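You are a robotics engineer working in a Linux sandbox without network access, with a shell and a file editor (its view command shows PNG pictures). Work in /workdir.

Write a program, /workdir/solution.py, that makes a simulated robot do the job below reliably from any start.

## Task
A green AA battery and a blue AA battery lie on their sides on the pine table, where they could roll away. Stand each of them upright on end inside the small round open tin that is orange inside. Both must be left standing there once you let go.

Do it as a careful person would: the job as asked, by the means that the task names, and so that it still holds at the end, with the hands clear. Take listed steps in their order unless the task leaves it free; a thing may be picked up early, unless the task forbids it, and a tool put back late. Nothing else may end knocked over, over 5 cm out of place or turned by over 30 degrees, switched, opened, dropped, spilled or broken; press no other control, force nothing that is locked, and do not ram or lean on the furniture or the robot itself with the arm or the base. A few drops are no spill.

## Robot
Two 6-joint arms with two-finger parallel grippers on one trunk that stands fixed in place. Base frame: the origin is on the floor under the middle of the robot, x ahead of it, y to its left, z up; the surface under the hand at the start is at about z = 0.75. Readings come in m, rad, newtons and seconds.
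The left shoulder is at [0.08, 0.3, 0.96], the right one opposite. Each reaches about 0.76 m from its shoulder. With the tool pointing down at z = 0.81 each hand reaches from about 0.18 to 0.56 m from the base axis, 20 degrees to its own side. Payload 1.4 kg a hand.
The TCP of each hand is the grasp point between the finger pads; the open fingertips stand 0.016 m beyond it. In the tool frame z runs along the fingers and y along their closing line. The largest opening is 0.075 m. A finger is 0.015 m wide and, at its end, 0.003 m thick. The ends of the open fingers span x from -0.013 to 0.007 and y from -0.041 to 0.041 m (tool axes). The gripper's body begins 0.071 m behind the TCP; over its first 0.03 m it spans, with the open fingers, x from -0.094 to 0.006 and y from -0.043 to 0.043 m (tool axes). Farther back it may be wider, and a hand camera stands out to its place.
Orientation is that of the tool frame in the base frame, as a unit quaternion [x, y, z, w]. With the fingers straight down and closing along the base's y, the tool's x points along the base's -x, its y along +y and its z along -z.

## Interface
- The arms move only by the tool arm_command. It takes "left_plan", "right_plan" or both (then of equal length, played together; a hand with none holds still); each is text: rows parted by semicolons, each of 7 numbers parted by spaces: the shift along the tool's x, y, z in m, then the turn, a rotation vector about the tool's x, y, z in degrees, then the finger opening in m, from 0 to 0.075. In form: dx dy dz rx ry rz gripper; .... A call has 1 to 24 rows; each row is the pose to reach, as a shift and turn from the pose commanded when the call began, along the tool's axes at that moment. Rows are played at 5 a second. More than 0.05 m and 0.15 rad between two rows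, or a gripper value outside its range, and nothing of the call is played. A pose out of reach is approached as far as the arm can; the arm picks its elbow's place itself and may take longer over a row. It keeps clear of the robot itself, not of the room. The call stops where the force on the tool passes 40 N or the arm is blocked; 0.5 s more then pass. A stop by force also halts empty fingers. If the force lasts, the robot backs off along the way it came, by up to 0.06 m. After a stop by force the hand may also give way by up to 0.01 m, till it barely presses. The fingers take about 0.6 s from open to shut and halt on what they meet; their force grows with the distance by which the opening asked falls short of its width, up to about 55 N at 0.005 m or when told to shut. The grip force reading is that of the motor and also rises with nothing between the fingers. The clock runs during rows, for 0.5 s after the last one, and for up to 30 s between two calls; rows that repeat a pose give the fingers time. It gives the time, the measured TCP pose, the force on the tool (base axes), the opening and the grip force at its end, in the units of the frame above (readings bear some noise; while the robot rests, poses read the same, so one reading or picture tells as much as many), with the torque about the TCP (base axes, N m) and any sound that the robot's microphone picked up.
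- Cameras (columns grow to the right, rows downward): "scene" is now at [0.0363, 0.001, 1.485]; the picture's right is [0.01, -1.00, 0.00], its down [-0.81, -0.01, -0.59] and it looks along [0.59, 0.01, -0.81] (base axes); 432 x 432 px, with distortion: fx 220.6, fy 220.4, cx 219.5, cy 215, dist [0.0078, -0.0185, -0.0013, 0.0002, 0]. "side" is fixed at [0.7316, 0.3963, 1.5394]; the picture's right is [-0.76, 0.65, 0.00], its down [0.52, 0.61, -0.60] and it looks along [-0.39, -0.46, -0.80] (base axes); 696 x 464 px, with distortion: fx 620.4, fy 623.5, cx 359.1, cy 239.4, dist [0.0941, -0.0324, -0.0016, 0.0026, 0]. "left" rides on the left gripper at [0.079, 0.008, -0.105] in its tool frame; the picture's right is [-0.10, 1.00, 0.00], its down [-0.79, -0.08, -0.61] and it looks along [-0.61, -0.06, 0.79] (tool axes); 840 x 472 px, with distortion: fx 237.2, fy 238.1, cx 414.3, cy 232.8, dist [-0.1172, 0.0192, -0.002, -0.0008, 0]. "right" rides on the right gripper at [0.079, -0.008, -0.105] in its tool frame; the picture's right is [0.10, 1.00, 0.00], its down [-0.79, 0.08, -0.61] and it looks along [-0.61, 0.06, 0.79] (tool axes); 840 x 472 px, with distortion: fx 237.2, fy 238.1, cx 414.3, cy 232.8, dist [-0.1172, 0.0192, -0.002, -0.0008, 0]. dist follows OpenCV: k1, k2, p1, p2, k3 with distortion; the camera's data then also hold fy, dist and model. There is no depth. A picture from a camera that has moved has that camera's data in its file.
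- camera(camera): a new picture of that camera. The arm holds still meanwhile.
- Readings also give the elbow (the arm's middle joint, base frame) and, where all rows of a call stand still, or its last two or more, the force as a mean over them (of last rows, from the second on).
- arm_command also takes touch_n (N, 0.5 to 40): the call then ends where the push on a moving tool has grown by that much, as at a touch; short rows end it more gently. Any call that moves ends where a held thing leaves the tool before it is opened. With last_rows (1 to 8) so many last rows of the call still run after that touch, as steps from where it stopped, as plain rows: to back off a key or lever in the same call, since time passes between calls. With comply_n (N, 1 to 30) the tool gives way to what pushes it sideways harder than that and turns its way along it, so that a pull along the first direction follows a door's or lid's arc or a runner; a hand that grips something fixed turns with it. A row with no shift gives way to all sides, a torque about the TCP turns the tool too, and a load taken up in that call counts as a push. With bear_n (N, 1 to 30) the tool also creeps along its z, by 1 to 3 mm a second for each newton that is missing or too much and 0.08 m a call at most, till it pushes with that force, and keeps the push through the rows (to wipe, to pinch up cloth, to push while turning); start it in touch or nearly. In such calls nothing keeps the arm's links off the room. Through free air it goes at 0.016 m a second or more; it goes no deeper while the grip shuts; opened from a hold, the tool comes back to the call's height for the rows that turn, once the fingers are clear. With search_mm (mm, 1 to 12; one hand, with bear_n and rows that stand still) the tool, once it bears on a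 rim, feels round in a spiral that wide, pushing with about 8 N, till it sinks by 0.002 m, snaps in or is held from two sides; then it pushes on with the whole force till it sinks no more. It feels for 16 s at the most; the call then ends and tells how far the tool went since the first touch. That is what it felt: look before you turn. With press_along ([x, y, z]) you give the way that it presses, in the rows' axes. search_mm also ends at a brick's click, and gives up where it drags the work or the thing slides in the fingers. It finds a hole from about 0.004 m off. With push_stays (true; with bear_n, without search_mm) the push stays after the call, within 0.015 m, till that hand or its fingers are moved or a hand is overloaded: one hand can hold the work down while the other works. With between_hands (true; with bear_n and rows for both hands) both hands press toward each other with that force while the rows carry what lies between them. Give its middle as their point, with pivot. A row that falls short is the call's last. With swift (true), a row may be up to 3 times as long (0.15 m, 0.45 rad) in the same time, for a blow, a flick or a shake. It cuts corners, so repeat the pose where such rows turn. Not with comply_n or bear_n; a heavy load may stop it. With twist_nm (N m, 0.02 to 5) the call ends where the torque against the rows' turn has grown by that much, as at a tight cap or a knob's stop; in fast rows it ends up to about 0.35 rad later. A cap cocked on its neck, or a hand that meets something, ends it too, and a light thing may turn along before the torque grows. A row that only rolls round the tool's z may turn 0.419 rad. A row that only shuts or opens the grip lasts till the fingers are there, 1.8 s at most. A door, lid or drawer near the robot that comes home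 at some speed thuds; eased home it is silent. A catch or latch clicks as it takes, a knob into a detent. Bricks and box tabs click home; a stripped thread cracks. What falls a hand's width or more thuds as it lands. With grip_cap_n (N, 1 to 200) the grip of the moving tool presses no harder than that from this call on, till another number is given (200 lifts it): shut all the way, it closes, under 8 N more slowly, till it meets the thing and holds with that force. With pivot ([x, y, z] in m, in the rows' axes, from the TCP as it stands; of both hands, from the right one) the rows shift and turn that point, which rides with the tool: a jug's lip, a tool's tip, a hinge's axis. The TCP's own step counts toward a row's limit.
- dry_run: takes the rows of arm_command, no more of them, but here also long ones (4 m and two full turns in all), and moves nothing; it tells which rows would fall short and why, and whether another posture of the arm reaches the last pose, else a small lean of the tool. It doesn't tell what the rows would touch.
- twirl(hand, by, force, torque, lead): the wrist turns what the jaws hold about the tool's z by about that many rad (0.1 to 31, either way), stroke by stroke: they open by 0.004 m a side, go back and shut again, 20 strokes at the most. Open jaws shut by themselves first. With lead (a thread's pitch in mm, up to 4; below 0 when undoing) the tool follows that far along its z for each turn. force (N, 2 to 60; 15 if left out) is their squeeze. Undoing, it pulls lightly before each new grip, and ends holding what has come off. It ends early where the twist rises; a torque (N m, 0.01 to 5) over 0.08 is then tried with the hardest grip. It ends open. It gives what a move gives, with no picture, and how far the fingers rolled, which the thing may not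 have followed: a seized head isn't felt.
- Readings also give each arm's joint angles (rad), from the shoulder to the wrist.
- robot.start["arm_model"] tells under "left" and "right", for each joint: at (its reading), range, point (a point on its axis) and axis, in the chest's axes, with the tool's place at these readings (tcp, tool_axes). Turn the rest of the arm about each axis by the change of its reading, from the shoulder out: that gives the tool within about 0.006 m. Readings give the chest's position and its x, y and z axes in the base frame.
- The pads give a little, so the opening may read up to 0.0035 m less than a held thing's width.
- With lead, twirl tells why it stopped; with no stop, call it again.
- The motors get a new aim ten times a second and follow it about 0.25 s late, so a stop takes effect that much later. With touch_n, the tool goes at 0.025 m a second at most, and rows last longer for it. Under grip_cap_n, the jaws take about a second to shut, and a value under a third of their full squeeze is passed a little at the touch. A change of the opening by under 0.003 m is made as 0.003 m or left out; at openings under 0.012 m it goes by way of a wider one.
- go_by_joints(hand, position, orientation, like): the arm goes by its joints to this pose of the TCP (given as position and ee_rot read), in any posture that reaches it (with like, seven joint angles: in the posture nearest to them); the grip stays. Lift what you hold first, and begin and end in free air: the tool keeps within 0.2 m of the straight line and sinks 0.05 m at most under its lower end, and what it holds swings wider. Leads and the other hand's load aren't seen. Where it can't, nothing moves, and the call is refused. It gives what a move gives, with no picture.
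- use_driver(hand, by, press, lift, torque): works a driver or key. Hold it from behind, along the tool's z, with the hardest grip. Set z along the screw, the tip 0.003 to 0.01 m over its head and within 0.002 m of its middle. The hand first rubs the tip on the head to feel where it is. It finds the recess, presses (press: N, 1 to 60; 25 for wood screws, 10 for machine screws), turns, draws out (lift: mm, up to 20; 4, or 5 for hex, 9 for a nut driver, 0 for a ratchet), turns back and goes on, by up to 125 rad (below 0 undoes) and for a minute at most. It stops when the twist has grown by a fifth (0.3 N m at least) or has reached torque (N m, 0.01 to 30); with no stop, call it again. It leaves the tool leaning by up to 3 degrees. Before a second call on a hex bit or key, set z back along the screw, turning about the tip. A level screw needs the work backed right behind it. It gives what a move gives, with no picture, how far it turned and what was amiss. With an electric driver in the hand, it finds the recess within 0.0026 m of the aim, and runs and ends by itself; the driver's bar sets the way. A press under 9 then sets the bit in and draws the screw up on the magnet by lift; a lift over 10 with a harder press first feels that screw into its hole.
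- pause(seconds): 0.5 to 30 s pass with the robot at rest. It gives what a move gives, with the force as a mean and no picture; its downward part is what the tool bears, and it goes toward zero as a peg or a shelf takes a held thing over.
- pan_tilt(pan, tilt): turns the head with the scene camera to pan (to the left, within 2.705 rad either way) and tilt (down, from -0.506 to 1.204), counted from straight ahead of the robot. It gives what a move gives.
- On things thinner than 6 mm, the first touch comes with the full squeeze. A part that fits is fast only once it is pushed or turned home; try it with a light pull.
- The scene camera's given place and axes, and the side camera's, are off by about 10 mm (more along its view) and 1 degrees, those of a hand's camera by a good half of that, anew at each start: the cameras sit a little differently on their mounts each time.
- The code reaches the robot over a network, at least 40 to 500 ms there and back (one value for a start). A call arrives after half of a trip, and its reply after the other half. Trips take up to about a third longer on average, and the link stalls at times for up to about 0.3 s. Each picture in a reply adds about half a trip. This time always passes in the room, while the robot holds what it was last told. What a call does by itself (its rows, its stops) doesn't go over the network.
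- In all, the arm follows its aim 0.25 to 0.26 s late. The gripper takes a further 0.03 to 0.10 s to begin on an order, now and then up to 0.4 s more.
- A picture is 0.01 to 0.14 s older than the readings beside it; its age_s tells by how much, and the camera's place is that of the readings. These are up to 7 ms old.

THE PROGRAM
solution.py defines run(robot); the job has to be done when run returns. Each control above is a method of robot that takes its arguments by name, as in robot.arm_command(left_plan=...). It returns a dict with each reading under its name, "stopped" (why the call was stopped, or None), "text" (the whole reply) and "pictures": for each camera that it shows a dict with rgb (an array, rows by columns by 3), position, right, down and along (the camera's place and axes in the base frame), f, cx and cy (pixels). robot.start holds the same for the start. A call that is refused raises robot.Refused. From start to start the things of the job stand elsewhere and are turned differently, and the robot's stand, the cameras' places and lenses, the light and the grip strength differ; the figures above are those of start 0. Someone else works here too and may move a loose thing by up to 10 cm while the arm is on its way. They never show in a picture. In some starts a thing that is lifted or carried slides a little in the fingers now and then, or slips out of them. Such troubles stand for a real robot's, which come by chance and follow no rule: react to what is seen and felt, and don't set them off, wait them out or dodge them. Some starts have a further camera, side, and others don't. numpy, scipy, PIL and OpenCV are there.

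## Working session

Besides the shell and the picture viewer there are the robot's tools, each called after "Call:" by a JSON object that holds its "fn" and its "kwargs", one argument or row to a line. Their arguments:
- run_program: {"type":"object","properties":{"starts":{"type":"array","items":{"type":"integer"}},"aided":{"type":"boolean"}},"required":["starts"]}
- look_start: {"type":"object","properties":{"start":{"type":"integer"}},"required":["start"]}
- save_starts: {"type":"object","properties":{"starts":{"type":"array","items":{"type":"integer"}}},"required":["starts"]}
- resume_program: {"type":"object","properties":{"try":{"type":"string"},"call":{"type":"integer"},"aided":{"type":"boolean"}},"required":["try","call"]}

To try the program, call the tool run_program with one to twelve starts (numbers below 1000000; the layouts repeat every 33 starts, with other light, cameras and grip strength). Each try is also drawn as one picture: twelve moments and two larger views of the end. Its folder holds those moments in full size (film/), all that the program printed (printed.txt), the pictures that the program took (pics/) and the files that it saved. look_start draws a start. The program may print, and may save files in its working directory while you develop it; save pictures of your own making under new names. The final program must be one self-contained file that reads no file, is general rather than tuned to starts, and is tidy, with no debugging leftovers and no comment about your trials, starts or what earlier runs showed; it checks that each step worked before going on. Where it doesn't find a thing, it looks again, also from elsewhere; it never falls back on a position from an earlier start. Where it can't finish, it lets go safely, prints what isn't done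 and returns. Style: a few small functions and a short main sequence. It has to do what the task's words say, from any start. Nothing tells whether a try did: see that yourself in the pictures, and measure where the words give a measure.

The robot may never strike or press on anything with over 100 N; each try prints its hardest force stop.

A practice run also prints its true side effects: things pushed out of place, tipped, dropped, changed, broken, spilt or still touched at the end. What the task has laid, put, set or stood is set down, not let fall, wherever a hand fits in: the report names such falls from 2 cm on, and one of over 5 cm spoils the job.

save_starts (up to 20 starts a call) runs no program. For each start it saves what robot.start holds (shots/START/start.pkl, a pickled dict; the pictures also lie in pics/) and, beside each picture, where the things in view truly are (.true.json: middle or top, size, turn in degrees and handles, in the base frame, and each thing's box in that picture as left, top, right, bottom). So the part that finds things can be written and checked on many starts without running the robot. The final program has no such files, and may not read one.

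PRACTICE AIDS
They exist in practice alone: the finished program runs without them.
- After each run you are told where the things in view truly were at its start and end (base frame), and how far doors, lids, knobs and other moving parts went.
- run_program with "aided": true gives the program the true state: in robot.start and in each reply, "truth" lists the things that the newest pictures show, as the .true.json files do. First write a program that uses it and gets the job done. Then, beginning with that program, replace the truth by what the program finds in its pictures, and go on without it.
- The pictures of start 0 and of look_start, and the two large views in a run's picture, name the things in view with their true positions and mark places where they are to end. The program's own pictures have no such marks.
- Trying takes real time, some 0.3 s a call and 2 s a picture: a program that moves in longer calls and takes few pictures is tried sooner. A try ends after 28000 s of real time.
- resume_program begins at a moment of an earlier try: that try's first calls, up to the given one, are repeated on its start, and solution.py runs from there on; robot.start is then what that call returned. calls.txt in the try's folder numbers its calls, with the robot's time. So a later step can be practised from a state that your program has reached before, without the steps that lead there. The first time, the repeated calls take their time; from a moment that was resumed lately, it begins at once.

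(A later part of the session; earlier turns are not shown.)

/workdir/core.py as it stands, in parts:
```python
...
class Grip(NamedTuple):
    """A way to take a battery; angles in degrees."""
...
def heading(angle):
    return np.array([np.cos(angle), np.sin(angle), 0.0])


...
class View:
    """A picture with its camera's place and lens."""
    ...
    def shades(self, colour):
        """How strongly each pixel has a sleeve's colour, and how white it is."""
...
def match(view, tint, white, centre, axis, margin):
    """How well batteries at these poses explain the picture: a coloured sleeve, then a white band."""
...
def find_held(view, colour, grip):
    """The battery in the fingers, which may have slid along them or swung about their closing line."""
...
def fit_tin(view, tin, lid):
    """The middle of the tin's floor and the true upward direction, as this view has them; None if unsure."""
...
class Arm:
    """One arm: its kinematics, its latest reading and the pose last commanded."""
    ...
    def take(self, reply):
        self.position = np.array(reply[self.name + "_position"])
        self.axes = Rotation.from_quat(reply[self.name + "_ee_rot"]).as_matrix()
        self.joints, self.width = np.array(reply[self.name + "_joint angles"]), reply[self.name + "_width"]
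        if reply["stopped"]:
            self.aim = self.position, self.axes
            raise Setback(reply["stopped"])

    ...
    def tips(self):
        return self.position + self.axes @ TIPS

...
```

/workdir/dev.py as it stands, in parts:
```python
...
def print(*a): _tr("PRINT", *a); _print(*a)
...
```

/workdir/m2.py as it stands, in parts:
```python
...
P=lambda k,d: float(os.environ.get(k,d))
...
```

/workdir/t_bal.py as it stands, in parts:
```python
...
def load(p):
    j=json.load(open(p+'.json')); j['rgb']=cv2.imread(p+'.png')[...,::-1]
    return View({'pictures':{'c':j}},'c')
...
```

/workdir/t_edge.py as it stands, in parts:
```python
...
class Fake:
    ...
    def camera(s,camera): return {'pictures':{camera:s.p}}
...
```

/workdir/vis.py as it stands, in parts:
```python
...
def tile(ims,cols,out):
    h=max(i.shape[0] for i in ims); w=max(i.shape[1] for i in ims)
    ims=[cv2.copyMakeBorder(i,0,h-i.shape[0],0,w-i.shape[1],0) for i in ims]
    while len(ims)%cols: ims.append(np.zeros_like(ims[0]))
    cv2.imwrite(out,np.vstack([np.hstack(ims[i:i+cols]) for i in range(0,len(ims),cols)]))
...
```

Call:
{"fn": "run_program", "kwargs": {
  "starts": [209,210,211,212,213,214,215,216,217,218,219,220],
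  "aided": false
}}

```text
start 209: the program ran to its end; ended at 225 s after 232 calls; force stops 0; side effects: none; picture: runs/038_start209/film.png
truly, at the start (base frame, m): rechargeable aa battery middle [0.591, 0.172, 0.757], turned 113.0 degrees; round pick tin middle [0.552, -0.02, 0.84], turned 0.0 degrees; rechargeable aa battery middle [0.525, -0.197, 0.757], turned -142.0 degrees; eraser middle [0.682, 0.2, 0.756], turned 0.0 degrees; lid middle [0.572, -0.02, 0.82], turned 0.0 degrees; tin of toffees middle [0.572, -0.02, 0.788], turned 0.0 degrees; pick tin lid middle [0.732, -0.2, 0.753], turned 0.0 degrees
truly, at the end (base frame, m): rechargeable aa battery middle [0.568, -0.02, 0.858], turned 172.0 degrees; round pick tin middle [0.552, -0.02, 0.84], turned 0.0 degrees; rechargeable aa battery middle [0.538, -0.018, 0.858], turned -156.0 degrees
Setback: the green battery is not where it was
The green battery stands in the tin.
The blue battery stands in the tin.

start 210: the program ran to its end; ended at 256 s after 196 calls; force stops 0; side effects: none; picture: runs/038_start210/film.png
truly, at the start (base frame, m): rechargeable aa battery middle [0.342, 0.175, 0.757], turned 157.0 degrees; round pick tin middle [0.462, 0.08, 0.84], turned 45.0 degrees; rechargeable aa battery middle [0.596, -0.156, 0.757], turned -128.0 degrees; eraser middle [0.398, 0.327, 0.756], turned 45.0 degrees; lid middle [0.476, 0.094, 0.82], turned 45.0 degrees; tin of toffees middle [0.476, 0.094, 0.788], turned 45.0 degrees; pick tin lid middle [0.716, 0.08, 0.753], turned 45.0 degrees
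truly, at the end (base frame, m): rechargeable aa battery middle [0.481, 0.081, 0.858], turned 146.0 degrees; round pick tin middle [0.462, 0.08, 0.84], turned 45.0 degrees; rechargeable aa battery middle [0.449, 0.077, 0.858], turned -136.0 degrees; eraser middle [0.398, 0.327, 0.756], turned 45.0 degrees
The green battery stands in the tin.
The blue battery stands in the tin.

start 211: the program ran to its end; ended at 147 s after 148 calls; force stops 0; side effects: none; picture: runs/038_start211/film.png
truly, at the start (base frame, m): rechargeable aa battery middle [0.498, 0.388, 0.757], turned -11.0 degrees; round pick tin middle [0.52, 0.117, 0.84], turned 0.0 degrees; rechargeable aa battery middle [0.425, -0.162, 0.757], turned 125.0 degrees; lid middle [0.54, 0.117, 0.82], turned 0.0 degrees; tin of toffees middle [0.54, 0.117, 0.788], turned 0.0 degrees; eraser middle [0.65, 0.337, 0.756], turned 0.0 degrees; pick tin lid middle [0.7, -0.063, 0.753], turned 0.0 degrees
truly, at the end (base frame, m): rechargeable aa battery middle [0.535, 0.121, 0.858], turned -105.0 degrees; round pick tin middle [0.52, 0.117, 0.84], turned 0.0 degrees; rechargeable aa battery middle [0.507, 0.119, 0.858], turned -171.0 degrees
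The green battery stands in the tin.
The blue battery stands in the tin.

start 212: the program ran to its end; ended at 765 s after 766 calls; force stops 0; side effects: none; picture: runs/038_start212/film.png
truly, at the start (base frame, m): rechargeable aa battery middle [0.526, 0.153, 0.757], turned -49.0 degrees; round pick tin middle [0.52, -0.135, 0.84], turned 0.0 degrees; rechargeable aa battery middle [0.488, -0.454, 0.757], turned 6.0 degrees; lid middle [0.54, -0.135, 0.82], turned 0.0 degrees; tin of toffees middle [0.54, -0.135, 0.788], turned 0.0 degrees; pick tin lid middle [0.7, -0.315, 0.753], turned 0.0 degrees; eraser middle [0.65, 0.085, 0.756], turned 0.0 degrees
truly, at the end (base frame, m): rechargeable aa battery middle [0.539, -0.145, 0.858], turned -87.0 degrees; round pick tin middle [0.521, -0.132, 0.84], turned -3.0 degrees; rechargeable aa battery middle [0.521, -0.132, 0.84], turned -156.0 degrees
Setback: the green battery is not where it was
Setback: stopped in row 4 (left hand): the held thing left the tool; the commanded pose is now the measured one
Setback: stopped in row 4 (left hand): the held thing left the tool; the commanded pose is now the measured one
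Setback: the blue battery is out of reach
Setback: the blue battery is out of reach
Setback: the blue battery is out of reach
Setback: the blue battery is not in view
Setback: the blue battery is out of reach
Setback: the blue battery is not in view
Setback: the blue battery is not in view
Setback: the blue battery is out of reach
Setback: the blue battery is not in view
Setback: the blue battery is not in view
Setback: the blue battery is not in view
The green battery stands in the tin.
Not done: the blue battery is not seen standing in the tin.

start 213: the program ran to its end; ended at 177 s after 149 calls; force stops 0; side effects: none; picture: runs/038_start213/film.png
truly, at the start (base frame, m): rechargeable aa battery middle [0.323, 0.338, 0.757], turned -18.0 degrees; round pick tin middle [0.52, 0.123, 0.84], turned 0.0 degrees; rechargeable aa battery middle [0.373, -0.032, 0.757], turned 9.0 degrees; lid middle [0.54, 0.123, 0.82], turned 0.0 degrees; tin of toffees middle [0.54, 0.123, 0.788], turned 0.0 degrees; eraser middle [0.65, 0.343, 0.756], turned 0.0 degrees; pick tin lid middle [0.7, -0.057, 0.753], turned 0.0 degrees
truly, at the end (base frame, m): rechargeable aa battery middle [0.537, 0.126, 0.858], turned 153.0 degrees; round pick tin middle [0.52, 0.123, 0.84], turned 0.0 degrees; rechargeable aa battery middle [0.509, 0.122, 0.858], turned -163.0 degrees
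The green battery stands in the tin.
The blue battery stands in the tin.

start 214: the program ran to its end; ended at 118 s after 120 calls; force stops 0; side effects: none; picture: runs/038_start214/film.png
truly, at the start (base frame, m): rechargeable aa battery middle [0.401, 0.325, 0.757], turned 13.0 degrees; round pick tin middle [0.52, -0.007, 0.84], turned 0.0 degrees; rechargeable aa battery middle [0.508, -0.154, 0.757], turned -59.0 degrees; eraser middle [0.65, 0.213, 0.756], turned 0.0 degrees; lid middle [0.54, -0.007, 0.82], turned 0.0 degrees; tin of toffees middle [0.54, -0.007, 0.788], turned 0.0 degrees; pick tin lid middle [0.7, -0.187, 0.753], turned 0.0 degrees
truly, at the end (base frame, m): rechargeable aa battery middle [0.537, -0.006, 0.858], turned 124.0 degrees; round pick tin middle [0.52, -0.007, 0.84], turned 0.0 degrees; rechargeable aa battery middle [0.509, -0.006, 0.858], turned -156.0 degrees
The green battery stands in the tin.
The blue battery stands in the tin.

start 215: the program ran to its end; ended at 202 s after 212 calls; force stops 0; side effects: none; picture: runs/038_start215/film.png
truly, at the start (base frame, m): rechargeable aa battery middle [0.582, 0.146, 0.757], turned -58.0 degrees; round pick tin middle [0.57, -0.066, 0.84], turned 0.0 degrees; rechargeable aa battery middle [0.612, -0.283, 0.757], turned -6.0 degrees; lid middle [0.59, -0.066, 0.82], turned 0.0 degrees; tin of toffees middle [0.59, -0.066, 0.788], turned 0.0 degrees; eraser middle [0.7, 0.154, 0.756], turned 0.0 degrees; pick tin lid middle [0.75, -0.246, 0.753], turned 0.0 degrees
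truly, at the end (base frame, m): rechargeable aa battery middle [0.587, -0.071, 0.858], turned -21.0 degrees; round pick tin middle [0.57, -0.066, 0.84], turned 0.0 degrees; rechargeable aa battery middle [0.556, -0.064, 0.858], turned -172.0 degrees
Setback: the green battery is not where it was
The green battery stands in the tin.
The blue battery stands in the tin.

start 216: the program ran to its end; ended at 150 s after 149 calls; force stops 0; side effects: none; picture: runs/038_start216/film.png
truly, at the start (base frame, m): rechargeable aa battery middle [0.361, 0.136, 0.757], turned 57.0 degrees; round pick tin middle [0.518, 0.065, 0.84], turned 45.0 degrees; rechargeable aa battery middle [0.614, -0.218, 0.757], turned -31.0 degrees; eraser middle [0.454, 0.313, 0.756], turned 45.0 degrees; lid middle [0.532, 0.079, 0.82], turned 45.0 degrees; tin of toffees middle [0.532, 0.079, 0.788], turned 45.0 degrees
truly, at the end (base frame, m): rechargeable aa battery middle [0.542, 0.062, 0.858], turned 85.0 degrees; round pick tin middle [0.518, 0.065, 0.84], turned 45.0 degrees; rechargeable aa battery middle [0.509, 0.059, 0.858], turned 54.0 degrees; eraser middle [0.454, 0.313, 0.756], turned 45.0 degrees
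The green battery stands in the tin.
The blue battery stands in the tin.

start 217: the program ran to its end; ended at 145 s after 157 calls; force stops 0; side effects: none; picture: runs/038_start217/film.png
truly, at the start (base frame, m): rechargeable aa battery middle [0.574, 0.369, 0.757], turned 35.0 degrees; round pick tin middle [0.52, 0.176, 0.84], turned 0.0 degrees; rechargeable aa battery middle [0.371, 0.061, 0.757], turned -54.0 degrees; pick tin lid middle [0.7, -0.004, 0.753], turned 0.0 degrees
truly, at the end (base frame, m): rechargeable aa battery middle [0.535, 0.183, 0.858], turned 149.0 degrees; round pick tin middle [0.52, 0.176, 0.84], turned 0.0 degrees; rechargeable aa battery middle [0.509, 0.178, 0.858], turned -145.0 degrees
The green battery stands in the tin.
The blue battery stands in the tin.

start 218: the program ran to its end; ended at 218 s after 203 calls; force stops 0; side effects: none; picture: runs/038_start218/film.png
truly, at the start (base frame, m): rechargeable aa battery middle [0.344, 0.068, 0.757], turned 23.0 degrees; round pick tin middle [0.484, 0.031, 0.84], turned 45.0 degrees; rechargeable aa battery middle [0.518, -0.126, 0.757], turned -170.0 degrees; eraser middle [0.42, 0.279, 0.756], turned 45.0 degrees; lid middle [0.498, 0.045, 0.82], turned 45.0 degrees; tin of toffees middle [0.498, 0.045, 0.788], turned 45.0 degrees
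truly, at the end (base frame, m): rechargeable aa battery middle [0.5, 0.033, 0.858], turned 179.0 degrees; round pick tin middle [0.484, 0.031, 0.84], turned 45.0 degrees; rechargeable aa battery middle [0.472, 0.028, 0.858], turned 121.0 degrees; eraser middle [0.42, 0.279, 0.756], turned 45.0 degrees
The green battery stands in the tin.
The blue battery stands in the tin.

start 219: the program ran to its end; ended at 211 s after 208 calls; force stops 0; side effects: none; picture: runs/038_start219/film.png
truly, at the start (base frame, m): rechargeable aa battery middle [0.47, 0.262, 0.757], turned 156.0 degrees; round pick tin middle [0.636, 0.08, 0.84], turned 0.0 degrees; rechargeable aa battery middle [0.495, -0.237, 0.757], turned -44.0 degrees; lid middle [0.656, 0.08, 0.82], turned 0.0 degrees; tin of toffees middle [0.656, 0.08, 0.788], turned 0.0 degrees; eraser middle [0.766, 0.3, 0.756], turned 0.0 degrees
truly, at the end (base frame, m): rechargeable aa battery middle [0.655, 0.079, 0.858], turned 147.0 degrees; round pick tin middle [0.636, 0.08, 0.84], turned 0.0 degrees; rechargeable aa battery middle [0.625, 0.081, 0.858], turned 173.0 degrees
The green battery stands in the tin.
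The blue battery stands in the tin.

start 220: the program ran to its end; ended at 190 s after 207 calls; force stops 0; side effects: none; picture: runs/038_start220/film.png
truly, at the start (base frame, m): rechargeable aa battery middle [0.568, 0.16, 0.757], turned -22.0 degrees; round pick tin middle [0.52, -0.021, 0.84], turned 0.0 degrees; rechargeable aa battery middle [0.413, -0.267, 0.757], turned 139.0 degrees; eraser middle [0.65, 0.199, 0.756], turned 0.0 degrees; lid middle [0.54, -0.021, 0.82], turned 0.0 degrees; tin of toffees middle [0.54, -0.021, 0.788], turned 0.0 degrees; pick tin lid middle [0.7, -0.201, 0.753], turned 0.0 degrees
truly, at the end (base frame, m): rechargeable aa battery middle [0.539, -0.019, 0.858], turned 114.0 degrees; round pick tin middle [0.52, -0.021, 0.84], turned 0.0 degrees; rechargeable aa battery middle [0.505, -0.018, 0.858], turned 34.0 degrees
Setback: the blue battery is not where it was
The green battery stands in the tin.
The blue battery stands in the tin.
```

```bash
cd /workdir && ls runs/038_start212/pics/*.png | xargs -n1 basename | tr '\n' ' ' | cut -c1-1500; echo; grep -n -E 'pan_tilt' runs/038_start212/calls.txt | tr '\n' ';'; cat runs/038_start212/printed.txt | head -5
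```

```text
000_left.png 000_right.png 000_scene.png 000_side.png 011_scene.png 017_left.png 020_left.png 027_scene.png 033_left.png 036_left.png 039_left.png 051_left.png 072_left.png 075_left.png 079_left.png 090_left.png 100_scene.png 107_left.png 110_left.png 113_left.png 126_left.png 135_scene.png 140_left.png 144_left.png 147_left.png 159_left.png 182_left.png 185_left.png 188_left.png 199_left.png 208_left.png 211_left.png 215_left.png 228_left.png 233_scene.png 238_right.png 241_right.png 244_right.png 255_right.png 268_right.png 285_right.png 289_right.png 292_right.png 303_right.png 313_right.png 316_right.png 319_right.png 330_right.png 336_scene.png 343_left.png 348_left.png 352_left.png 361_right.png 366_right.png 370_right.png 378_right.png 381_right.png 388_scene.png 395_left.png 400_left.png 403_left.png 413_right.png 418_right.png 421_right.png 431_right.png 436_scene.png 443_left.png 448_left.png 451_left.png 461_right.png 466_right.png 469_right.png 479_right.png 482_right.png 488_scene.png 495_left.png 499_left.png 502_left.png 512_right.png 517_right.png 520_right.png 525_scene.png 532_left.png 537_left.png 540_left.png 549_right.png 555_right.png 558_right.png 567_right.png 570_right.png 577_scene.png 584_left.png 589_left.png 592_left.png 601_right.png 607_right.png 610_right.png 615_scene.png 622_left.png 627_left.png 630_left.png 639_right.png 644_right.png 648_right.png 653_scene.png 660_left.png 665_left.png 668_left.png 677_right.png 682_right.png 686_right.pn

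9:9 11.1 s pan_tilt;23:23 25.2 s pan_tilt;86:86 81.3 s pan_tilt;117:117 110.4 s pan_tilt;206:206 191.6 s pan_tilt;302:302 278.1 s pan_tilt;351:351 329.5 s pan_tilt;397:397 378.4 s pan_tilt;447:447 431.3 s pan_tilt;483:483 469.6 s pan_tilt;533:533 522.5 s pan_tilt;570:570 559.4 s pan_tilt;607:607 598.1 s pan_tilt;657:657 650.6 s pan_tilt;694:694 689.4 s pan_tilt;731:731 727.5 s pan_tilt;Setback: the green battery is not where it was
Setback: stopped in row 4 (left hand): the held thing left the tool; the commanded pose is now the measured one
Setback: stopped in row 4 (left hand): the held thing left the tool; the commanded pose is now the measured one
Setback: the blue battery is out of reach
Setback: the blue battery is out of reach
```

```bash
cd /workdir && cat > rp.py <<'E'
# rp.py out cols scale crop run:n,n,...   pictures from a run's pics folder
import sys,cv2,glob,numpy as np
from vis import tile
out,cols,sc,crop=sys.argv[1],int(sys.argv[2]),float(sys.argv[3]),sys.argv[4]; ims=[]
for a in sys.argv[5:]:
    run,ns=a.split(':')
    for n in ns.split(','):
        p=glob.glob(f'runs/{run}/pics/{int(n):03d}_*.png')[0]
        im=(255*(cv2.imread(p)/255)**.75).astype(np.uint8)
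        if crop!='-': x0,y0,x1,y1=map(int,crop.split(',')); im=im[y0:y1,x0:x1]
        im=cv2.resize(np.ascontiguousarray(im),None,fx=sc,fy=sc,interpolation=cv2.INTER_CUBIC if sc>1 else cv2.INTER_AREA)
        cv2.putText(im,p.split('/')[-1][:-4],(5,18),0,.55,(255,255,255),1); ims.append(im)
tile(ims,cols,out)
E
python3 rp.py v/a.png 3 1.4 260,10,570,290 038_start212:303,313,316,319,330,361; sed -n 268,302p runs/038_start212/calls.txt | tr '\n' ';'
```

```text
268 243.9 s arm_command;269 244.7 s arm_command;270 245.5 s arm_command;271 246.2 s arm_command;272 247.3 s pause;273 247.4 s camera;274 248.6 s arm_command;275 249.9 s arm_command;276 250.9 s go_by_joints;277 252.0 s go_by_joints;278 253.1 s go_by_joints;279 254.3 s go_by_joints;280 255.2 s go_by_joints;281 256.3 s pause;282 256.3 s camera;283 258.2 s arm_command;284 259.3 s pause;285 259.4 s camera;286 260.8 s arm_command;287 261.9 s pause;288 261.9 s camera;289 264.0 s arm_command;290 264.8 s arm_command;291 265.8 s arm_command;292 266.6 s arm_command;293 267.9 s arm_command;294 268.9 s arm_command;295 270.3 s arm_command;296 271.7 s arm_command;297 272.7 s pause;298 272.8 s camera;299 274.4 s go_by_joints;300 275.7 s go_by_joints;301 277.0 s go_by_joints;302 278.1 s pan_tilt;
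```

View /workdir/v/a.png

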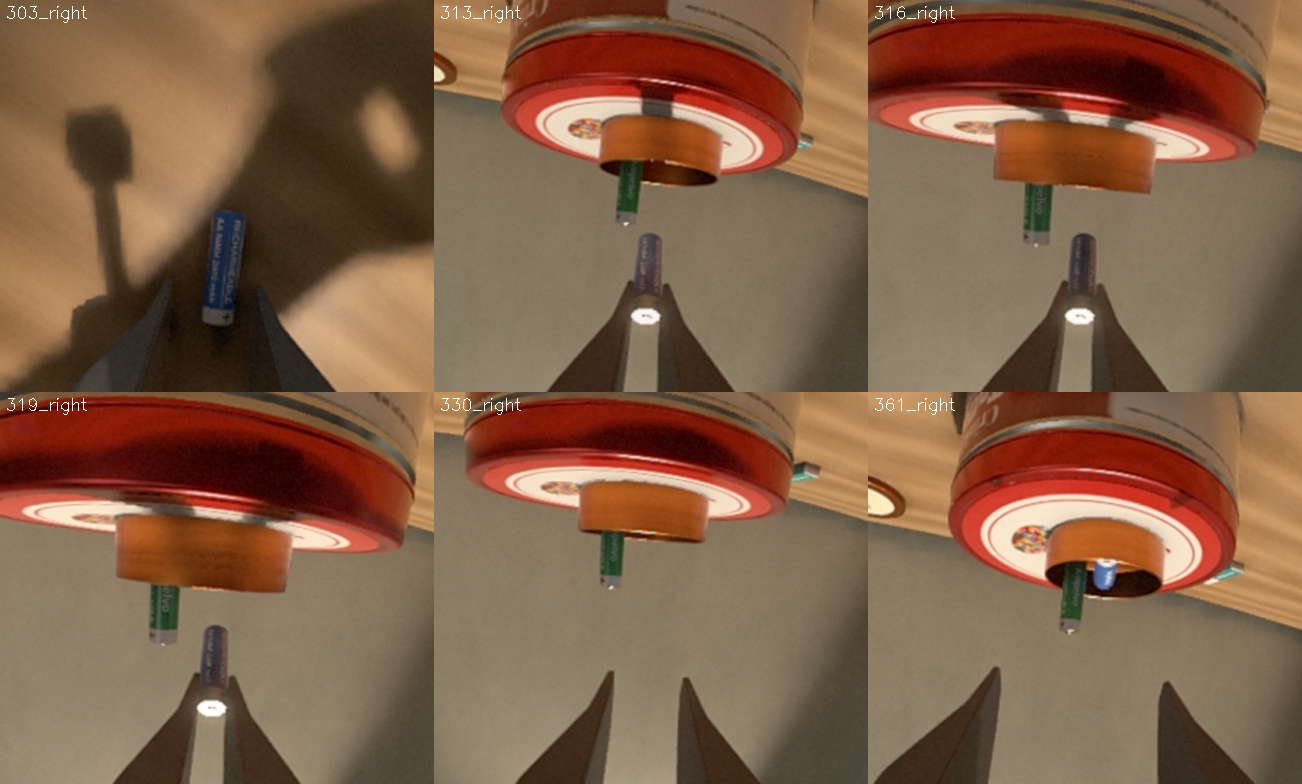

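```bash
cd /workdir && cp solution.py final_038.py && cat > solution.py <<'E'
import pickle
def run(robot):
    r=robot.camera(camera="right")
    print([ (t['name'],t['centre'],t.get('yaw'),t.get('tilt')) for t in r['truth']])
    print({k:v for k,v in robot.start.items() if k.startswith('right')})
    pickle.dump((dict(robot.start),dict(r)),open('state.pkl','wb'))
E
```

```text
(no output)
```

Call:
{"fn": "resume_program", "kwargs": {
  "try": "038_start212",
  "call": 287,
  "aided": true
}}

```text
start 212: the program ran to its end; ended at 262 s after 1 calls; force stops 0; side effects: cell is still touched; picture: runs/039_start212/film.png
truly, at the start (base frame, m): rechargeable aa battery middle [0.526, 0.153, 0.757], turned -49.0 degrees; round pick tin middle [0.52, -0.135, 0.84], turned 0.0 degrees; rechargeable aa battery middle [0.488, -0.454, 0.757], turned 6.0 degrees; lid middle [0.54, -0.135, 0.82], turned 0.0 degrees; tin of toffees middle [0.54, -0.135, 0.788], turned 0.0 degrees; pick tin lid middle [0.7, -0.315, 0.753], turned 0.0 degrees; eraser middle [0.65, 0.085, 0.756], turned 0.0 degrees
truly, at the end (base frame, m): rechargeable aa battery middle [0.538, -0.147, 0.858], turned -82.0 degrees; round pick tin middle [0.52, -0.135, 0.84], turned 0.0 degrees; rechargeable aa battery middle [0.524, -0.123, 0.893], turned -159.0 degrees; lid middle [0.54, -0.135, 0.82], turned 0.0 degrees; tin of toffees middle [0.54, -0.135, 0.788], turned 0.0 degrees; eraser middle [0.65, 0.085, 0.756], turned 0.0 degrees; pick tin lid middle [0.7, -0.315, 0.753], turned 0.0 degrees
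[('rechargeable aa battery', [0.538, -0.147, 0.858], -82.0, 90), ('round pick tin', [0.52, -0.135, 0.84], 0.0, 0), ('rechargeable aa battery', [0.524, -0.123, 0.893], -159.0, 132), ('lid', [0.54, -0.135, 0.82], 0.0, 0), ('tin of toffees', [0.54, -0.135, 0.788], 0.0, 0), ('eraser', [0.65, 0.085, 0.756], 0.0, 0), ('pick tin lid', [0.7, -0.315, 0.753], 0.0, 0)]
{'right_position': [0.4837, -0.1294, 0.9208], 'right_ee_rot': [-0.13, 0.751, 0.126, 0.635], 'right_wrist_force': [-1.5, -1.8, 1.5], 'right_mean force': [-2.43, -1.79, 1.09], 'right_wrist_torque': [-0.05, 0.05, 0.05], 'right_width': 0.013, 'right_grip_force': 52.3, 'right_joint angles': [0.387, 0.265, 0.0, 2.539, -1.073, 1.592, 0.028], 'right_elbow': [0.143, -0.2659, 1.215]}
```

Call:
{"fn": "resume_program", "kwargs": {
  "try": "038_start212",
  "call": 292,
  "aided": true
}}

```text
start 212: the program ran to its end; ended at 267 s after 1 calls; force stops 0; side effects: cell is still touched; picture: runs/040_start212/film.png
truly, at the start (base frame, m): rechargeable aa battery middle [0.526, 0.153, 0.757], turned -49.0 degrees; round pick tin middle [0.52, -0.135, 0.84], turned 0.0 degrees; rechargeable aa battery middle [0.488, -0.454, 0.757], turned 6.0 degrees; lid middle [0.54, -0.135, 0.82], turned 0.0 degrees; tin of toffees middle [0.54, -0.135, 0.788], turned 0.0 degrees; pick tin lid middle [0.7, -0.315, 0.753], turned 0.0 degrees; eraser middle [0.65, 0.085, 0.756], turned 0.0 degrees
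truly, at the end (base frame, m): rechargeable aa battery middle [0.539, -0.145, 0.858], turned 12.0 degrees; round pick tin middle [0.521, -0.132, 0.84], turned -3.0 degrees; rechargeable aa battery middle [0.53, -0.12, 0.869], turned -159.0 degrees; lid middle [0.54, -0.135, 0.82], turned 0.0 degrees; tin of toffees middle [0.54, -0.135, 0.788], turned 0.0 degrees; eraser middle [0.65, 0.085, 0.756], turned 0.0 degrees; pick tin lid middle [0.7, -0.315, 0.753], turned 0.0 degrees
[('rechargeable aa battery', [0.539, -0.145, 0.858], 13.0, 90), ('round pick tin', [0.521, -0.132, 0.84], -3.0, 0), ('rechargeable aa battery', [0.53, -0.12, 0.869], -159.0, 132), ('lid', [0.54, -0.135, 0.82], 0.0, 0), ('tin of toffees', [0.54, -0.135, 0.788], 0.0, 0), ('eraser', [0.65, 0.085, 0.756], 0.0, 0), ('pick tin lid', [0.7, -0.315, 0.753], 0.0, 0)]
{'right_position': [0.4894, -0.1261, 0.8955], 'right_ee_rot': [-0.128, 0.749, 0.127, 0.638], 'right_wrist_force': [-2.3, -1.4, 2.8], 'right_wrist_torque': [0.0, -0.01, 0.04], 'right_width': 0.013, 'right_grip_force': 51.7, 'right_joint angles': [0.389, 0.4, 0.0, 2.531, -1.206, 1.592, 0.031], 'right_elbow': [0.174, -0.253, 1.203], "right joints allow a turn about the tool's z of": [1.92, -2.094]}
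```

Call:
{"fn": "resume_program", "kwargs": {
  "try": "038_start212",
  "call": 293,
  "aided": true
}}

```text
start 212: the program ran to its end; ended at 268 s after 1 calls; force stops 0; side effects: none; picture: runs/041_start212/film.png
truly, at the start (base frame, m): rechargeable aa battery middle [0.526, 0.153, 0.757], turned -49.0 degrees; round pick tin middle [0.52, -0.135, 0.84], turned 0.0 degrees; rechargeable aa battery middle [0.488, -0.454, 0.757], turned 6.0 degrees; lid middle [0.54, -0.135, 0.82], turned 0.0 degrees; tin of toffees middle [0.54, -0.135, 0.788], turned 0.0 degrees; pick tin lid middle [0.7, -0.315, 0.753], turned 0.0 degrees; eraser middle [0.65, 0.085, 0.756], turned 0.0 degrees
truly, at the end (base frame, m): rechargeable aa battery middle [0.539, -0.145, 0.858], turned -87.0 degrees; round pick tin middle [0.521, -0.132, 0.84], turned -3.0 degrees; rechargeable aa battery middle [0.521, -0.132, 0.84], turned -156.0 degrees; lid middle [0.54, -0.135, 0.82], turned 0.0 degrees; tin of toffees middle [0.54, -0.135, 0.788], turned 0.0 degrees; eraser middle [0.65, 0.085, 0.756], turned 0.0 degrees; pick tin lid middle [0.7, -0.315, 0.753], turned 0.0 degrees
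[('rechargeable aa battery', [0.539, -0.145, 0.858], -87.0, 90), ('round pick tin', [0.521, -0.132, 0.84], -3.0, 0), ('rechargeable aa battery', [0.521, -0.132, 0.84], -156.0, 86), ('lid', [0.54, -0.135, 0.82], 0.0, 0), ('tin of toffees', [0.54, -0.135, 0.788], 0.0, 0), ('eraser', [0.65, 0.085, 0.756], 0.0, 0), ('pick tin lid', [0.7, -0.315, 0.753], 0.0, 0)]
{'right_position': [0.4892, -0.1259, 0.8931], 'right_ee_rot': [-0.129, 0.749, 0.128, 0.637], 'right_wrist_force': [-1.1, -1.5, 2.5], 'right_mean force': [-2.12, -1.56, 2.61], 'right_wrist_torque': [-0.02, 0.03, 0.04], 'right_width': 0.02, 'right_grip_force': 0.1, 'right_joint angles': [0.391, 0.408, 0.0, 2.531, -1.211, 1.593, 0.03], 'right_elbow': [0.175, -0.2519, 1.202], "right joints allow a turn about the tool's z of": [1.92, -2.094]}
```

```bash
cd /workdir && export OMP_NUM_THREADS=1 && cp final_038.py solution.py && cat held_data.py mk_held.py t_sw.py | head -120; cat > t_212.py <<'E'
import pickle,json,cv2,numpy as np
exec(open('core.py').read())
np.set_printoptions(precision=4,suppress=True)
def log(*a,**k): print(*a)
class R: pass
r=R(); st=pickle.load(open('shots/14/start.pkl','rb'))
def pic(p):
    j=json.load(open(p+'.json')); j['rgb']=cv2.imread(p+'.png')[...,::-1]; return j
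r.start=dict(st)
arm=Arm(r,'right')
# the mount as in the run
j=pic('runs/038_start212/pics/000_right'); print(j['position'])
s,c=pickle.load(open('runs/039_start212/state.pkl','rb'))
arm.take(s)
v=View(c,'right')
print(arm.axes, arm.tips())
for mount in ([0,0,0],):
  for lean in (25,20):
    b=find_held(v,'blue',Grip(arm,lean)); print(b)
E
python3 t_212.py
```

```text
import pickle,glob,re,numpy as np
def held(globs):
    for d in sorted(sum([glob.glob(f'runs/{g}/log.pkl') for g in globs],[])):
        tr=open(d[:-7]+'trace.txt').read().split('\n'); G={}; col=None; g=None
        for i,l in enumerate(tr):
            m=re.match(r'battery (\w+)',l)
            if m: col=m[1]
            m=re.match(r'plan \w+ \((-?\d+), (-?\d+)',l)
            if m: g=(int(m[1]),int(m[2]))
            m=re.match(r'  #(\d+) pic',l)
            if m: G[int(m[1])]=(g,col,tr[i+1].startswith('held'))
        for n,cam,p,T,st in pickle.load(open(d,'rb')):
            N={t['name']:t for t in T}
            if 'round pick tin' in N: tin=np.r_[N['round pick tin']['centre'][:2],.829]; yaw=N['round pick tin']['yaw']
            if cam!='scene' and G[n][2]: yield d[5:-8],n,cam,p,T,st[cam],G[n][0],G[n][1],tin,yaw
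exec(open('core.py').read())
import sys,pickle
from held_data import held
def log(*a,**k): pass
out=[]
for run,n,cam,p,T,st,g,col,tin,yaw in held(sys.argv[1:]):
    pos,ax,w,m=st; v=View({'pictures':{cam:p}},cam); v.eye=v.eye+ax@m
    f=fit_tin(v,tin,tin+.02*heading(np.radians(yaw)))
    B=[(i,t) for i,t in enumerate([t for t in T if 'batt' in t['name']]) if t['centre'][2]>.865]
    if f is None or not B: continue
    roll=None
    for n2,c2,p2,T2,s2 in pickle.load(open(f'runs/{run}/log.pkl','rb')):
        if n2<n and c2==cam and s2[cam][2]>.03:
            b=min([t for t in T2 if 'batt' in t['name']],key=lambda t:np.linalg.norm(t['centre']-s2[cam][0]),default=None)
            if b: roll=b['tilt']
    out.append((run,n,cam,p,st,g,col,tin,f,B[0][1],roll))
pickle.dump(out,open('held.pkl','wb')); print(len(out))
import glob,re
for f in sorted(glob.glob('runs/0[12]*_start*/trace.txt')):
    if int(f[5:8])<14: continue
    sw=[];sc=[]
    for l in open(f):
        if l.startswith('swing'): sw.append(round(float(l.split()[1])))
        elif l.startswith('over'):
            m=re.search(r'\] ([0-9.]+) \[[^\[]*$',l); sc.append(round(float(m.group(1)),2) if m else None)
        elif l.startswith('set ') or l.startswith('PRINT Set'):
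            if sw and (max(map(abs,sw))>18 or (sc and min(sc)<.5)): print(f[5:-10],sw,sc,l.strip()[:60])
            sw=[];sc=[]
mount [ 0.0028  0.0002 -0.0061] 0.890625
[0.3184, -0.3067, 0.9885]
[[-0.1598 -0.3553  0.921 ]
 [-0.0352  0.9344  0.3544]
 [-0.9865  0.0242 -0.1618]] [ 0.4981 -0.1238  0.9162]
swing -24.820380363513518
Battery(centre=array([ 0.503 , -0.1216,  0.9218]), axis=array([-0.5641, -0.2348,  0.7916]), trust=0.0, score=np.float32(0.31679863))
swing 19.233906894280718
Battery(centre=array([ 0.4951, -0.1248,  0.914 ]), axis=array([-0.0079, -0.0317,  0.9995]), trust=0.0, score=np.float32(0.31642342))
```

```bash
cd /workdir && export OMP_NUM_THREADS=1 && cat > t_sw2.py <<'E'
import glob,re,numpy as np
A=[]
for f in sorted(glob.glob('runs/0[23]*_start*/trace.txt')):
    sw=[];sc=[];ns=[];n=None;col=None
    for l in open(f):
        m=re.match(r'  #(\d+) pic',l)
        if m: n=int(m[1])
        m=re.match(r'battery (\w+)',l)
        if m: col=m[1]
        if l.startswith('swing'): sw.append(round(float(l.split()[1]))); ns.append(n)
        elif l.startswith('over'):
            m=re.search(r'\] ([0-9.]+) \[[^\[]*$',l); sc.append(round(float(m.group(1)),2) if m else None)
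        elif l.startswith('set ') or l.startswith('PRINT Set'):
            if sc and l.startswith('set'): A.append((min(sc),sc[-1],col=='blue'))
            if sw and (max(map(abs,sw))>18 or (sc and min(sc)<.65)): print(f[5:-10],col,ns[-1],sw,sc,l.strip()[:50])
            sw=[];sc=[];ns=[]
A=np.array(A)
for b in (0,1): print(len(A[A[:,2]==b]),np.percentile(A[A[:,2]==b,0],[0,2,5,10,25,50,90]))
E
python3 t_sw2.py
python3 - <<'E'
import cv2,json,numpy as np
exec(open('core.py').read())
from vis import tile
j=json.load(open('runs/038_start212/pics/319_right.json')); j['rgb']=cv2.imread('runs/038_start212/pics/319_right.png')[...,::-1]
v=View({'pictures':{'c':j}},'c'); t,w=v.shades('blue')
s=np.s_[150:270,370:460]
ims=[(255*(v.rgb[s][...,::-1]/255)**.7).astype(np.uint8), np.dstack([np.clip((t[s]+.4)/1.1*255,0,255).astype(np.uint8)]*3)]
tile([cv2.resize(i,None,fx=5,fy=5,interpolation=cv2.INTER_CUBIC) for i in ims],2,'v/a.png')
print(v.rgb[190,400:428].astype(int).T); print(np.round(t[190,400:428],2))
E
```

```text
020_start104 green 49 [-24] [0.84] PRINT Setback: the tin is out of reach as the gree
020_start107 green 72 [9, 7, 4] [0.71, 0.62, 0.75] set [ 0.0013  0.0007 -0.0005]
020_start108 green 68 [-24, -25, -23] [0.98, 0.95, 0.99] set [-0.0012  0.0009 -0.0011]
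020_start108 blue 138 [-23, -25] [0.8, 1.02] PRINT Setback: the tin is out of reach as the blue
020_start110 green 101 [-37] [] PRINT Setback: the green battery is not seen in th
020_start111 blue 157 [7, 6, 1] [0.46, 0.47, 0.47] set [-0.0015 -0.0019 -0.0015]
021_start102 blue 213 [-11, -46, -43] [0.47, 0.42, 0.85] set [-0.0001 -0.0006 -0.0029]
021_start114 blue 179 [-21, -52] [0.51, 0.67] PRINT Setback: the tin is out of reach as the blue
021_start119 green 84 [6, 5, 6] [0.64, 0.78, 0.69] set [-0.0003  0.     -0.0011]
023_start122 blue 191 [-29, -57, -37, -58, -37, -57, -37, -34, -60] [0.3, 0.27, 0.41, 0.63, 0.4, 0.58, 0.35, 0.57] PRINT Setback: the blue battery could not be lined
023_start123 blue 222 [-21, -23, -53, -53] [0.39, 0.47, 0.32, 0.71] set [-0.0008 -0.0009 -0.002 ]
023_start133 blue 100 [-38, -41] [0.32, 0.6] PRINT Setback: the tin is out of reach as the blue
023_start133 blue 207 [-29, -28, -30] [0.55, 0.75, 0.87] set [-0.0011 -0.0004 -0.0018]
026_start131 green 98 [-22] [0.65] PRINT Setback: the tin is out of reach as the gree
026_start131 green 236 [2, 6, 7, 11] [0.51, 0.48, 0.54] set [-0.0008  0.0001 -0.0011]
026_start135 blue 182 [-19, -16, -16, -18] [0.81, 1.11, 1.05, 0.94] set [-0.0014 -0.0038 -0.0079]
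026_start525 green 49 [5, 3, 1, 4] [0.78, 0.84, 0.7, 0.6] set [-0.0007  0.0011 -0.0013]
027_start141 green 90 [-28, -46] [0.21] PRINT Setback: the green battery has swung round i
027_start144 green 78 [-48] [] PRINT Setback: the green battery has swung round i
027_start144 green 133 [-35, -20] [0.23] PRINT Setback: stopped in row 2 (left hand): the f
027_start144 green 181 [-37] [] PRINT Setback: stopped in row 2 (left hand): the f
030_start152 green 82 [-28, -29, -30] [0.73, 0.96, 0.92] set [-0.0024  0.0014 -0.0017]
030_start152 blue 173 [-24, -54] [0.56] PRINT Setback: the blue battery has swung round in
030_start161 green 98 [-18, -20, -19] [0.91, 0.93, 0.92] set [-0.0024  0.001  -0.0018]
036_start191 blue 322 [-23, -19, -19, -19] [0.73, 1.03, 0.95, 0.97] set [-0.0007 -0.0005 -0.0012]
94 [0.48   0.6172 0.6865 0.716  0.8    0.85   0.97  ]
100 [0.32   0.4592 0.729  0.829  0.94   1.04   1.191 ]
[[117 118 118 116 101  74  54  50  65  86  77  69  48  39  40  43  44  49
   57  69  76  81  95 117 119 115 116 118]
 [100 101 101 100  86  64  47  43  55  72  65  59  39  32  33  37  36  39
   43  53  56  58  72  95  99  97  98 101]
 [ 76  76  76  80  74  60  48  45  54  69  60  56  41  36  38  39  37  38
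   39  45  48  48  57  76  77  74  75  77]]
[-0.22 -0.23 -0.2  -0.12  0.01  0.1   0.17  0.19  0.13  0.09  0.08  0.1
  0.16  0.23  0.25  0.21  0.15  0.06 -0.03 -0.09 -0.14 -0.17 -0.16 -0.14
 -0.18 -0.21 -0.22 -0.23]
```

View /workdir/v/a.png

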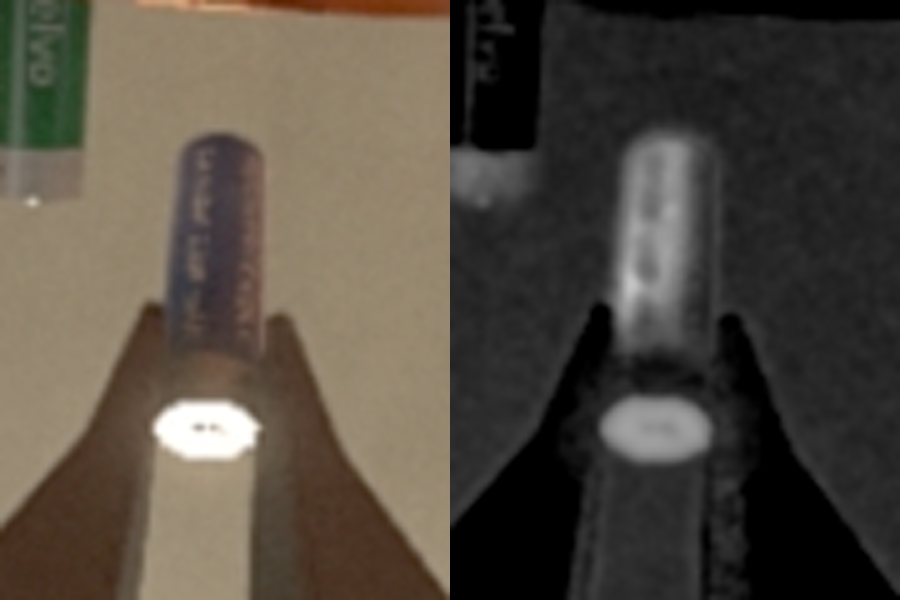

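```bash
cd /workdir && export OMP_NUM_THREADS=1 && python3 - <<'E'
import pickle
s,c=pickle.load(open('runs/039_start212/state.pkl','rb'))
for t in c['truth']:
    if 'batt' in t['name']: print(t)
E
cat t_held.py
```

```text
{'name': 'rechargeable aa battery', 'centre': [0.538, -0.147, 0.858], 'size': [0.05, 0.014, 0.014], 'yaw': -82.0, 'tilt': 90, 'foot_top_z': [0.833, 0.884]}
{'name': 'rechargeable aa battery', 'centre': [0.524, -0.123, 0.893], 'size': [0.05, 0.014, 0.014], 'yaw': -159.0, 'tilt': 132, 'foot_top_z': [0.871, 0.915]}
exec(open('core.py').read())
import sys,pickle
from vis import tile
np.set_printoptions(precision=1,suppress=True,linewidth=200)
def log(*a,**k): pass
exec(open(sys.argv[1]).read())
ims=[];rows={};E=[]
for run,n,cam,p,st,g,col,tin,f,B,roll in pickle.load(open('held.pkl','rb')):
    pos,ax,w,m=st; v=View({'pictures':{cam:p}},cam); v.eye=v.eye+ax@m
    axis=tool_axes(np.array([1.,0,0]),90-g[0]).T@UP
    x,good,(foot,a),S=fit_held(v,pos,ax,axis,col)
    Rm=turn(np.cross(f[1],UP)); est=Rm@(pos+ax@(foot+.025*a)-f[0]); tru=B['centre']-tin-[0,0,.004]
    ah=unit(Rm@ax[:,2]*[1,1,0]); e=(tru-est)*1e3; e=np.array([e@ah,e@np.cross(UP,ah),e[2]])
    pe=np.degrees(np.arcsin(-Rm@ax@a@ah))-(B['tilt']-90) if roll<12 else np.nan
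    k=(run,col)
    if k not in rows:
        im=cv2.resize((255*np.clip(v.rgb[130:275,385:450]/np.percentile(v.rgb[130:275,385:450],97),0,1)**.7).astype(np.uint8)[...,::-1].copy(),None,fx=3,fy=3,interpolation=cv2.INTER_CUBIC)
        for q,gd in zip(v.pixels(S).mean(1),good): cv2.circle(im,tuple(((q-[385,130]+.5)*3).astype(int).tolist()),1,(0,255,255) if gd else (255,0,255),-1)
        cv2.putText(im,f'{run[9:]} {np.degrees(x[3]):.0f}',(5,18),0,.55,(0,0,255),1); ims.append(im)
    rows.setdefault(k,[]).append(np.r_[x[:3]*1e3,np.degrees(x[3]),good.mean(),e,pe]); E.append(np.r_[e,pe])
if len(sys.argv)>2:
  for k,r in rows.items():
    r=np.array(r); print(k[0][4:],k[1][0],'pitch',r[:,3],'perr',r[:,8],'x',r[0,[0,1,2,4]],'err',r[0,5:8])
print('mean',np.nanmean(E,0),'std',np.nanstd(E,0),'max',np.nanmax(np.abs(E),0))
tile(ims,8,'v/a.png')
```

```bash
cd /workdir && export OMP_NUM_THREADS=1 && cat > mk_held2.py <<'E'
import pickle,glob,re,numpy as np,cv2
from multiprocessing import Pool
exec(open('core.py').read())
def log(*a,**k): pass
def one(d):
    out=[]; tr=open(d[:-7]+'trace.txt').read().split('\n'); G={}; col=None; g=None; k=0
    for i,l in enumerate(tr):
        m=re.match(r'battery (\w+)',l)
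        if m: col=m[1]
        m=re.match(r'plan \w+ \((-?\d+), (-?\d+)',l)
        if m: g=(int(m[1]),int(m[2])); k+=1
        m=re.match(r'  #(\d+) pic',l)
        if m: G[int(m[1])]=(g,col,tr[i+1].startswith('swing'),k)
    roll=None; tin=None
    for n,cam,p,T,st in pickle.load(open(d,'rb')):
        N={t['name']:t for t in T}
        if 'round pick tin' in N: tin=np.r_[N['round pick tin']['centre'][:2],.829]; yaw=N['round pick tin']['yaw']
        if cam=='scene' or n not in G: continue
        pos,ax,w,m=st[cam]; B=[t for t in T if 'batt' in t['name']]
        b=min(B,key=lambda t:np.linalg.norm(t['centre']-pos),default=None)
        if b is None or np.linalg.norm(b['centre']-pos)>.07: continue
        if w>.03: roll=b['tilt']
        if not G[n][2] or tin is None or w<.008: continue
        v=View({'pictures':{cam:p}},cam); v.eye=v.eye+ax@m
        f=fit_tin(v,tin,tin+.02*heading(np.radians(yaw)))
        if f is None: continue
        out.append(dict(run=d[5:-8],n=n,cam=cam,p=p,st=st[cam],g=G[n][0],col=G[n][1],k=G[n][3],tin=tin,f=f,b=b,roll=roll))
    return out
cv2.setNumThreads(1)
with Pool() as P: R=sum(P.map(one,sorted(glob.glob('runs/02*/log.pkl')+glob.glob('runs/03*/log.pkl')),1),[])
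s,c=pickle.load(open('runs/039_start212/state.pkl','rb'))
st=pickle.load(open('shots/14/start.pkl','rb'))
ax=Rotation.from_quat(s['right_ee_rot']).as_matrix(); pos=np.array(s['right_position'])
pickle.dump(R,open('held2.pkl','wb')); print(len(R))
E
time python3 mk_held2.py; cat > solution.py <<'E'
import pickle
def run(robot):
    r=robot.camera(camera="right")
    pickle.dump((dict(robot.start),dict(r)),open('state.pkl','wb'))
E
```

```text
670
real	2m33.648s
user	4m54.931s
sys	0m4.737s
```

Call:
{"fn": "resume_program", "kwargs": {
  "try": "038_start212",
  "call": 272,
  "aided": true
}}

```text
start 212: the program ran to its end; ended at 247 s after 1 calls; force stops 0; side effects: none; picture: runs/042_start212/film.png
truly, at the start (base frame, m): rechargeable aa battery middle [0.526, 0.153, 0.757], turned -49.0 degrees; round pick tin middle [0.52, -0.135, 0.84], turned 0.0 degrees; rechargeable aa battery middle [0.488, -0.454, 0.757], turned 6.0 degrees; lid middle [0.54, -0.135, 0.82], turned 0.0 degrees; tin of toffees middle [0.54, -0.135, 0.788], turned 0.0 degrees; pick tin lid middle [0.7, -0.315, 0.753], turned 0.0 degrees; eraser middle [0.65, 0.085, 0.756], turned 0.0 degrees
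truly, at the end (base frame, m): rechargeable aa battery middle [0.538, -0.147, 0.858], turned -82.0 degrees; round pick tin middle [0.52, -0.135, 0.84], turned 0.0 degrees; rechargeable aa battery middle [0.42, -0.499, 0.757], turned 30.0 degrees; pick tin lid middle [0.7, -0.315, 0.753], turned 0.0 degrees; tin of toffees middle [0.54, -0.135, 0.788], turned 0.0 degrees; lid middle [0.54, -0.135, 0.82], turned 0.0 degrees
```

Call:
{"fn": "resume_program", "kwargs": {
  "try": "038_start212",
  "call": 281,
  "aided": true
}}

```text
start 212: the program ran to its end; ended at 257 s after 1 calls; force stops 0; side effects: cell is still touched; picture: runs/043_start212/film.png
truly, at the start (base frame, m): rechargeable aa battery middle [0.526, 0.153, 0.757], turned -49.0 degrees; round pick tin middle [0.52, -0.135, 0.84], turned 0.0 degrees; rechargeable aa battery middle [0.488, -0.454, 0.757], turned 6.0 degrees; lid middle [0.54, -0.135, 0.82], turned 0.0 degrees; tin of toffees middle [0.54, -0.135, 0.788], turned 0.0 degrees; pick tin lid middle [0.7, -0.315, 0.753], turned 0.0 degrees; eraser middle [0.65, 0.085, 0.756], turned 0.0 degrees
truly, at the end (base frame, m): rechargeable aa battery middle [0.538, -0.147, 0.858], turned -82.0 degrees; round pick tin middle [0.52, -0.135, 0.84], turned 0.0 degrees; rechargeable aa battery middle [0.461, -0.159, 0.904], turned 49.0 degrees; lid middle [0.54, -0.135, 0.82], turned 0.0 degrees; tin of toffees middle [0.54, -0.135, 0.788], turned 0.0 degrees; pick tin lid middle [0.7, -0.315, 0.753], turned 0.0 degrees; eraser middle [0.65, 0.085, 0.756], turned 0.0 degrees
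```

Call:
{"fn": "resume_program", "kwargs": {
  "try": "038_start212",
  "call": 284,
  "aided": true
}}

```text
start 212: the program ran to its end; ended at 260 s after 1 calls; force stops 0; side effects: cell is still touched; picture: runs/044_start212/film.png
truly, at the start (base frame, m): rechargeable aa battery middle [0.526, 0.153, 0.757], turned -49.0 degrees; round pick tin middle [0.52, -0.135, 0.84], turned 0.0 degrees; rechargeable aa battery middle [0.488, -0.454, 0.757], turned 6.0 degrees; lid middle [0.54, -0.135, 0.82], turned 0.0 degrees; tin of toffees middle [0.54, -0.135, 0.788], turned 0.0 degrees; pick tin lid middle [0.7, -0.315, 0.753], turned 0.0 degrees; eraser middle [0.65, 0.085, 0.756], turned 0.0 degrees
truly, at the end (base frame, m): rechargeable aa battery middle [0.538, -0.147, 0.858], turned -82.0 degrees; round pick tin middle [0.52, -0.135, 0.84], turned 0.0 degrees; rechargeable aa battery middle [0.496, -0.136, 0.886], turned -158.0 degrees; lid middle [0.54, -0.135, 0.82], turned 0.0 degrees; tin of toffees middle [0.54, -0.135, 0.788], turned 0.0 degrees; pick tin lid middle [0.7, -0.315, 0.753], turned 0.0 degrees; eraser middle [0.65, 0.085, 0.756], turned 0.0 degrees
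```

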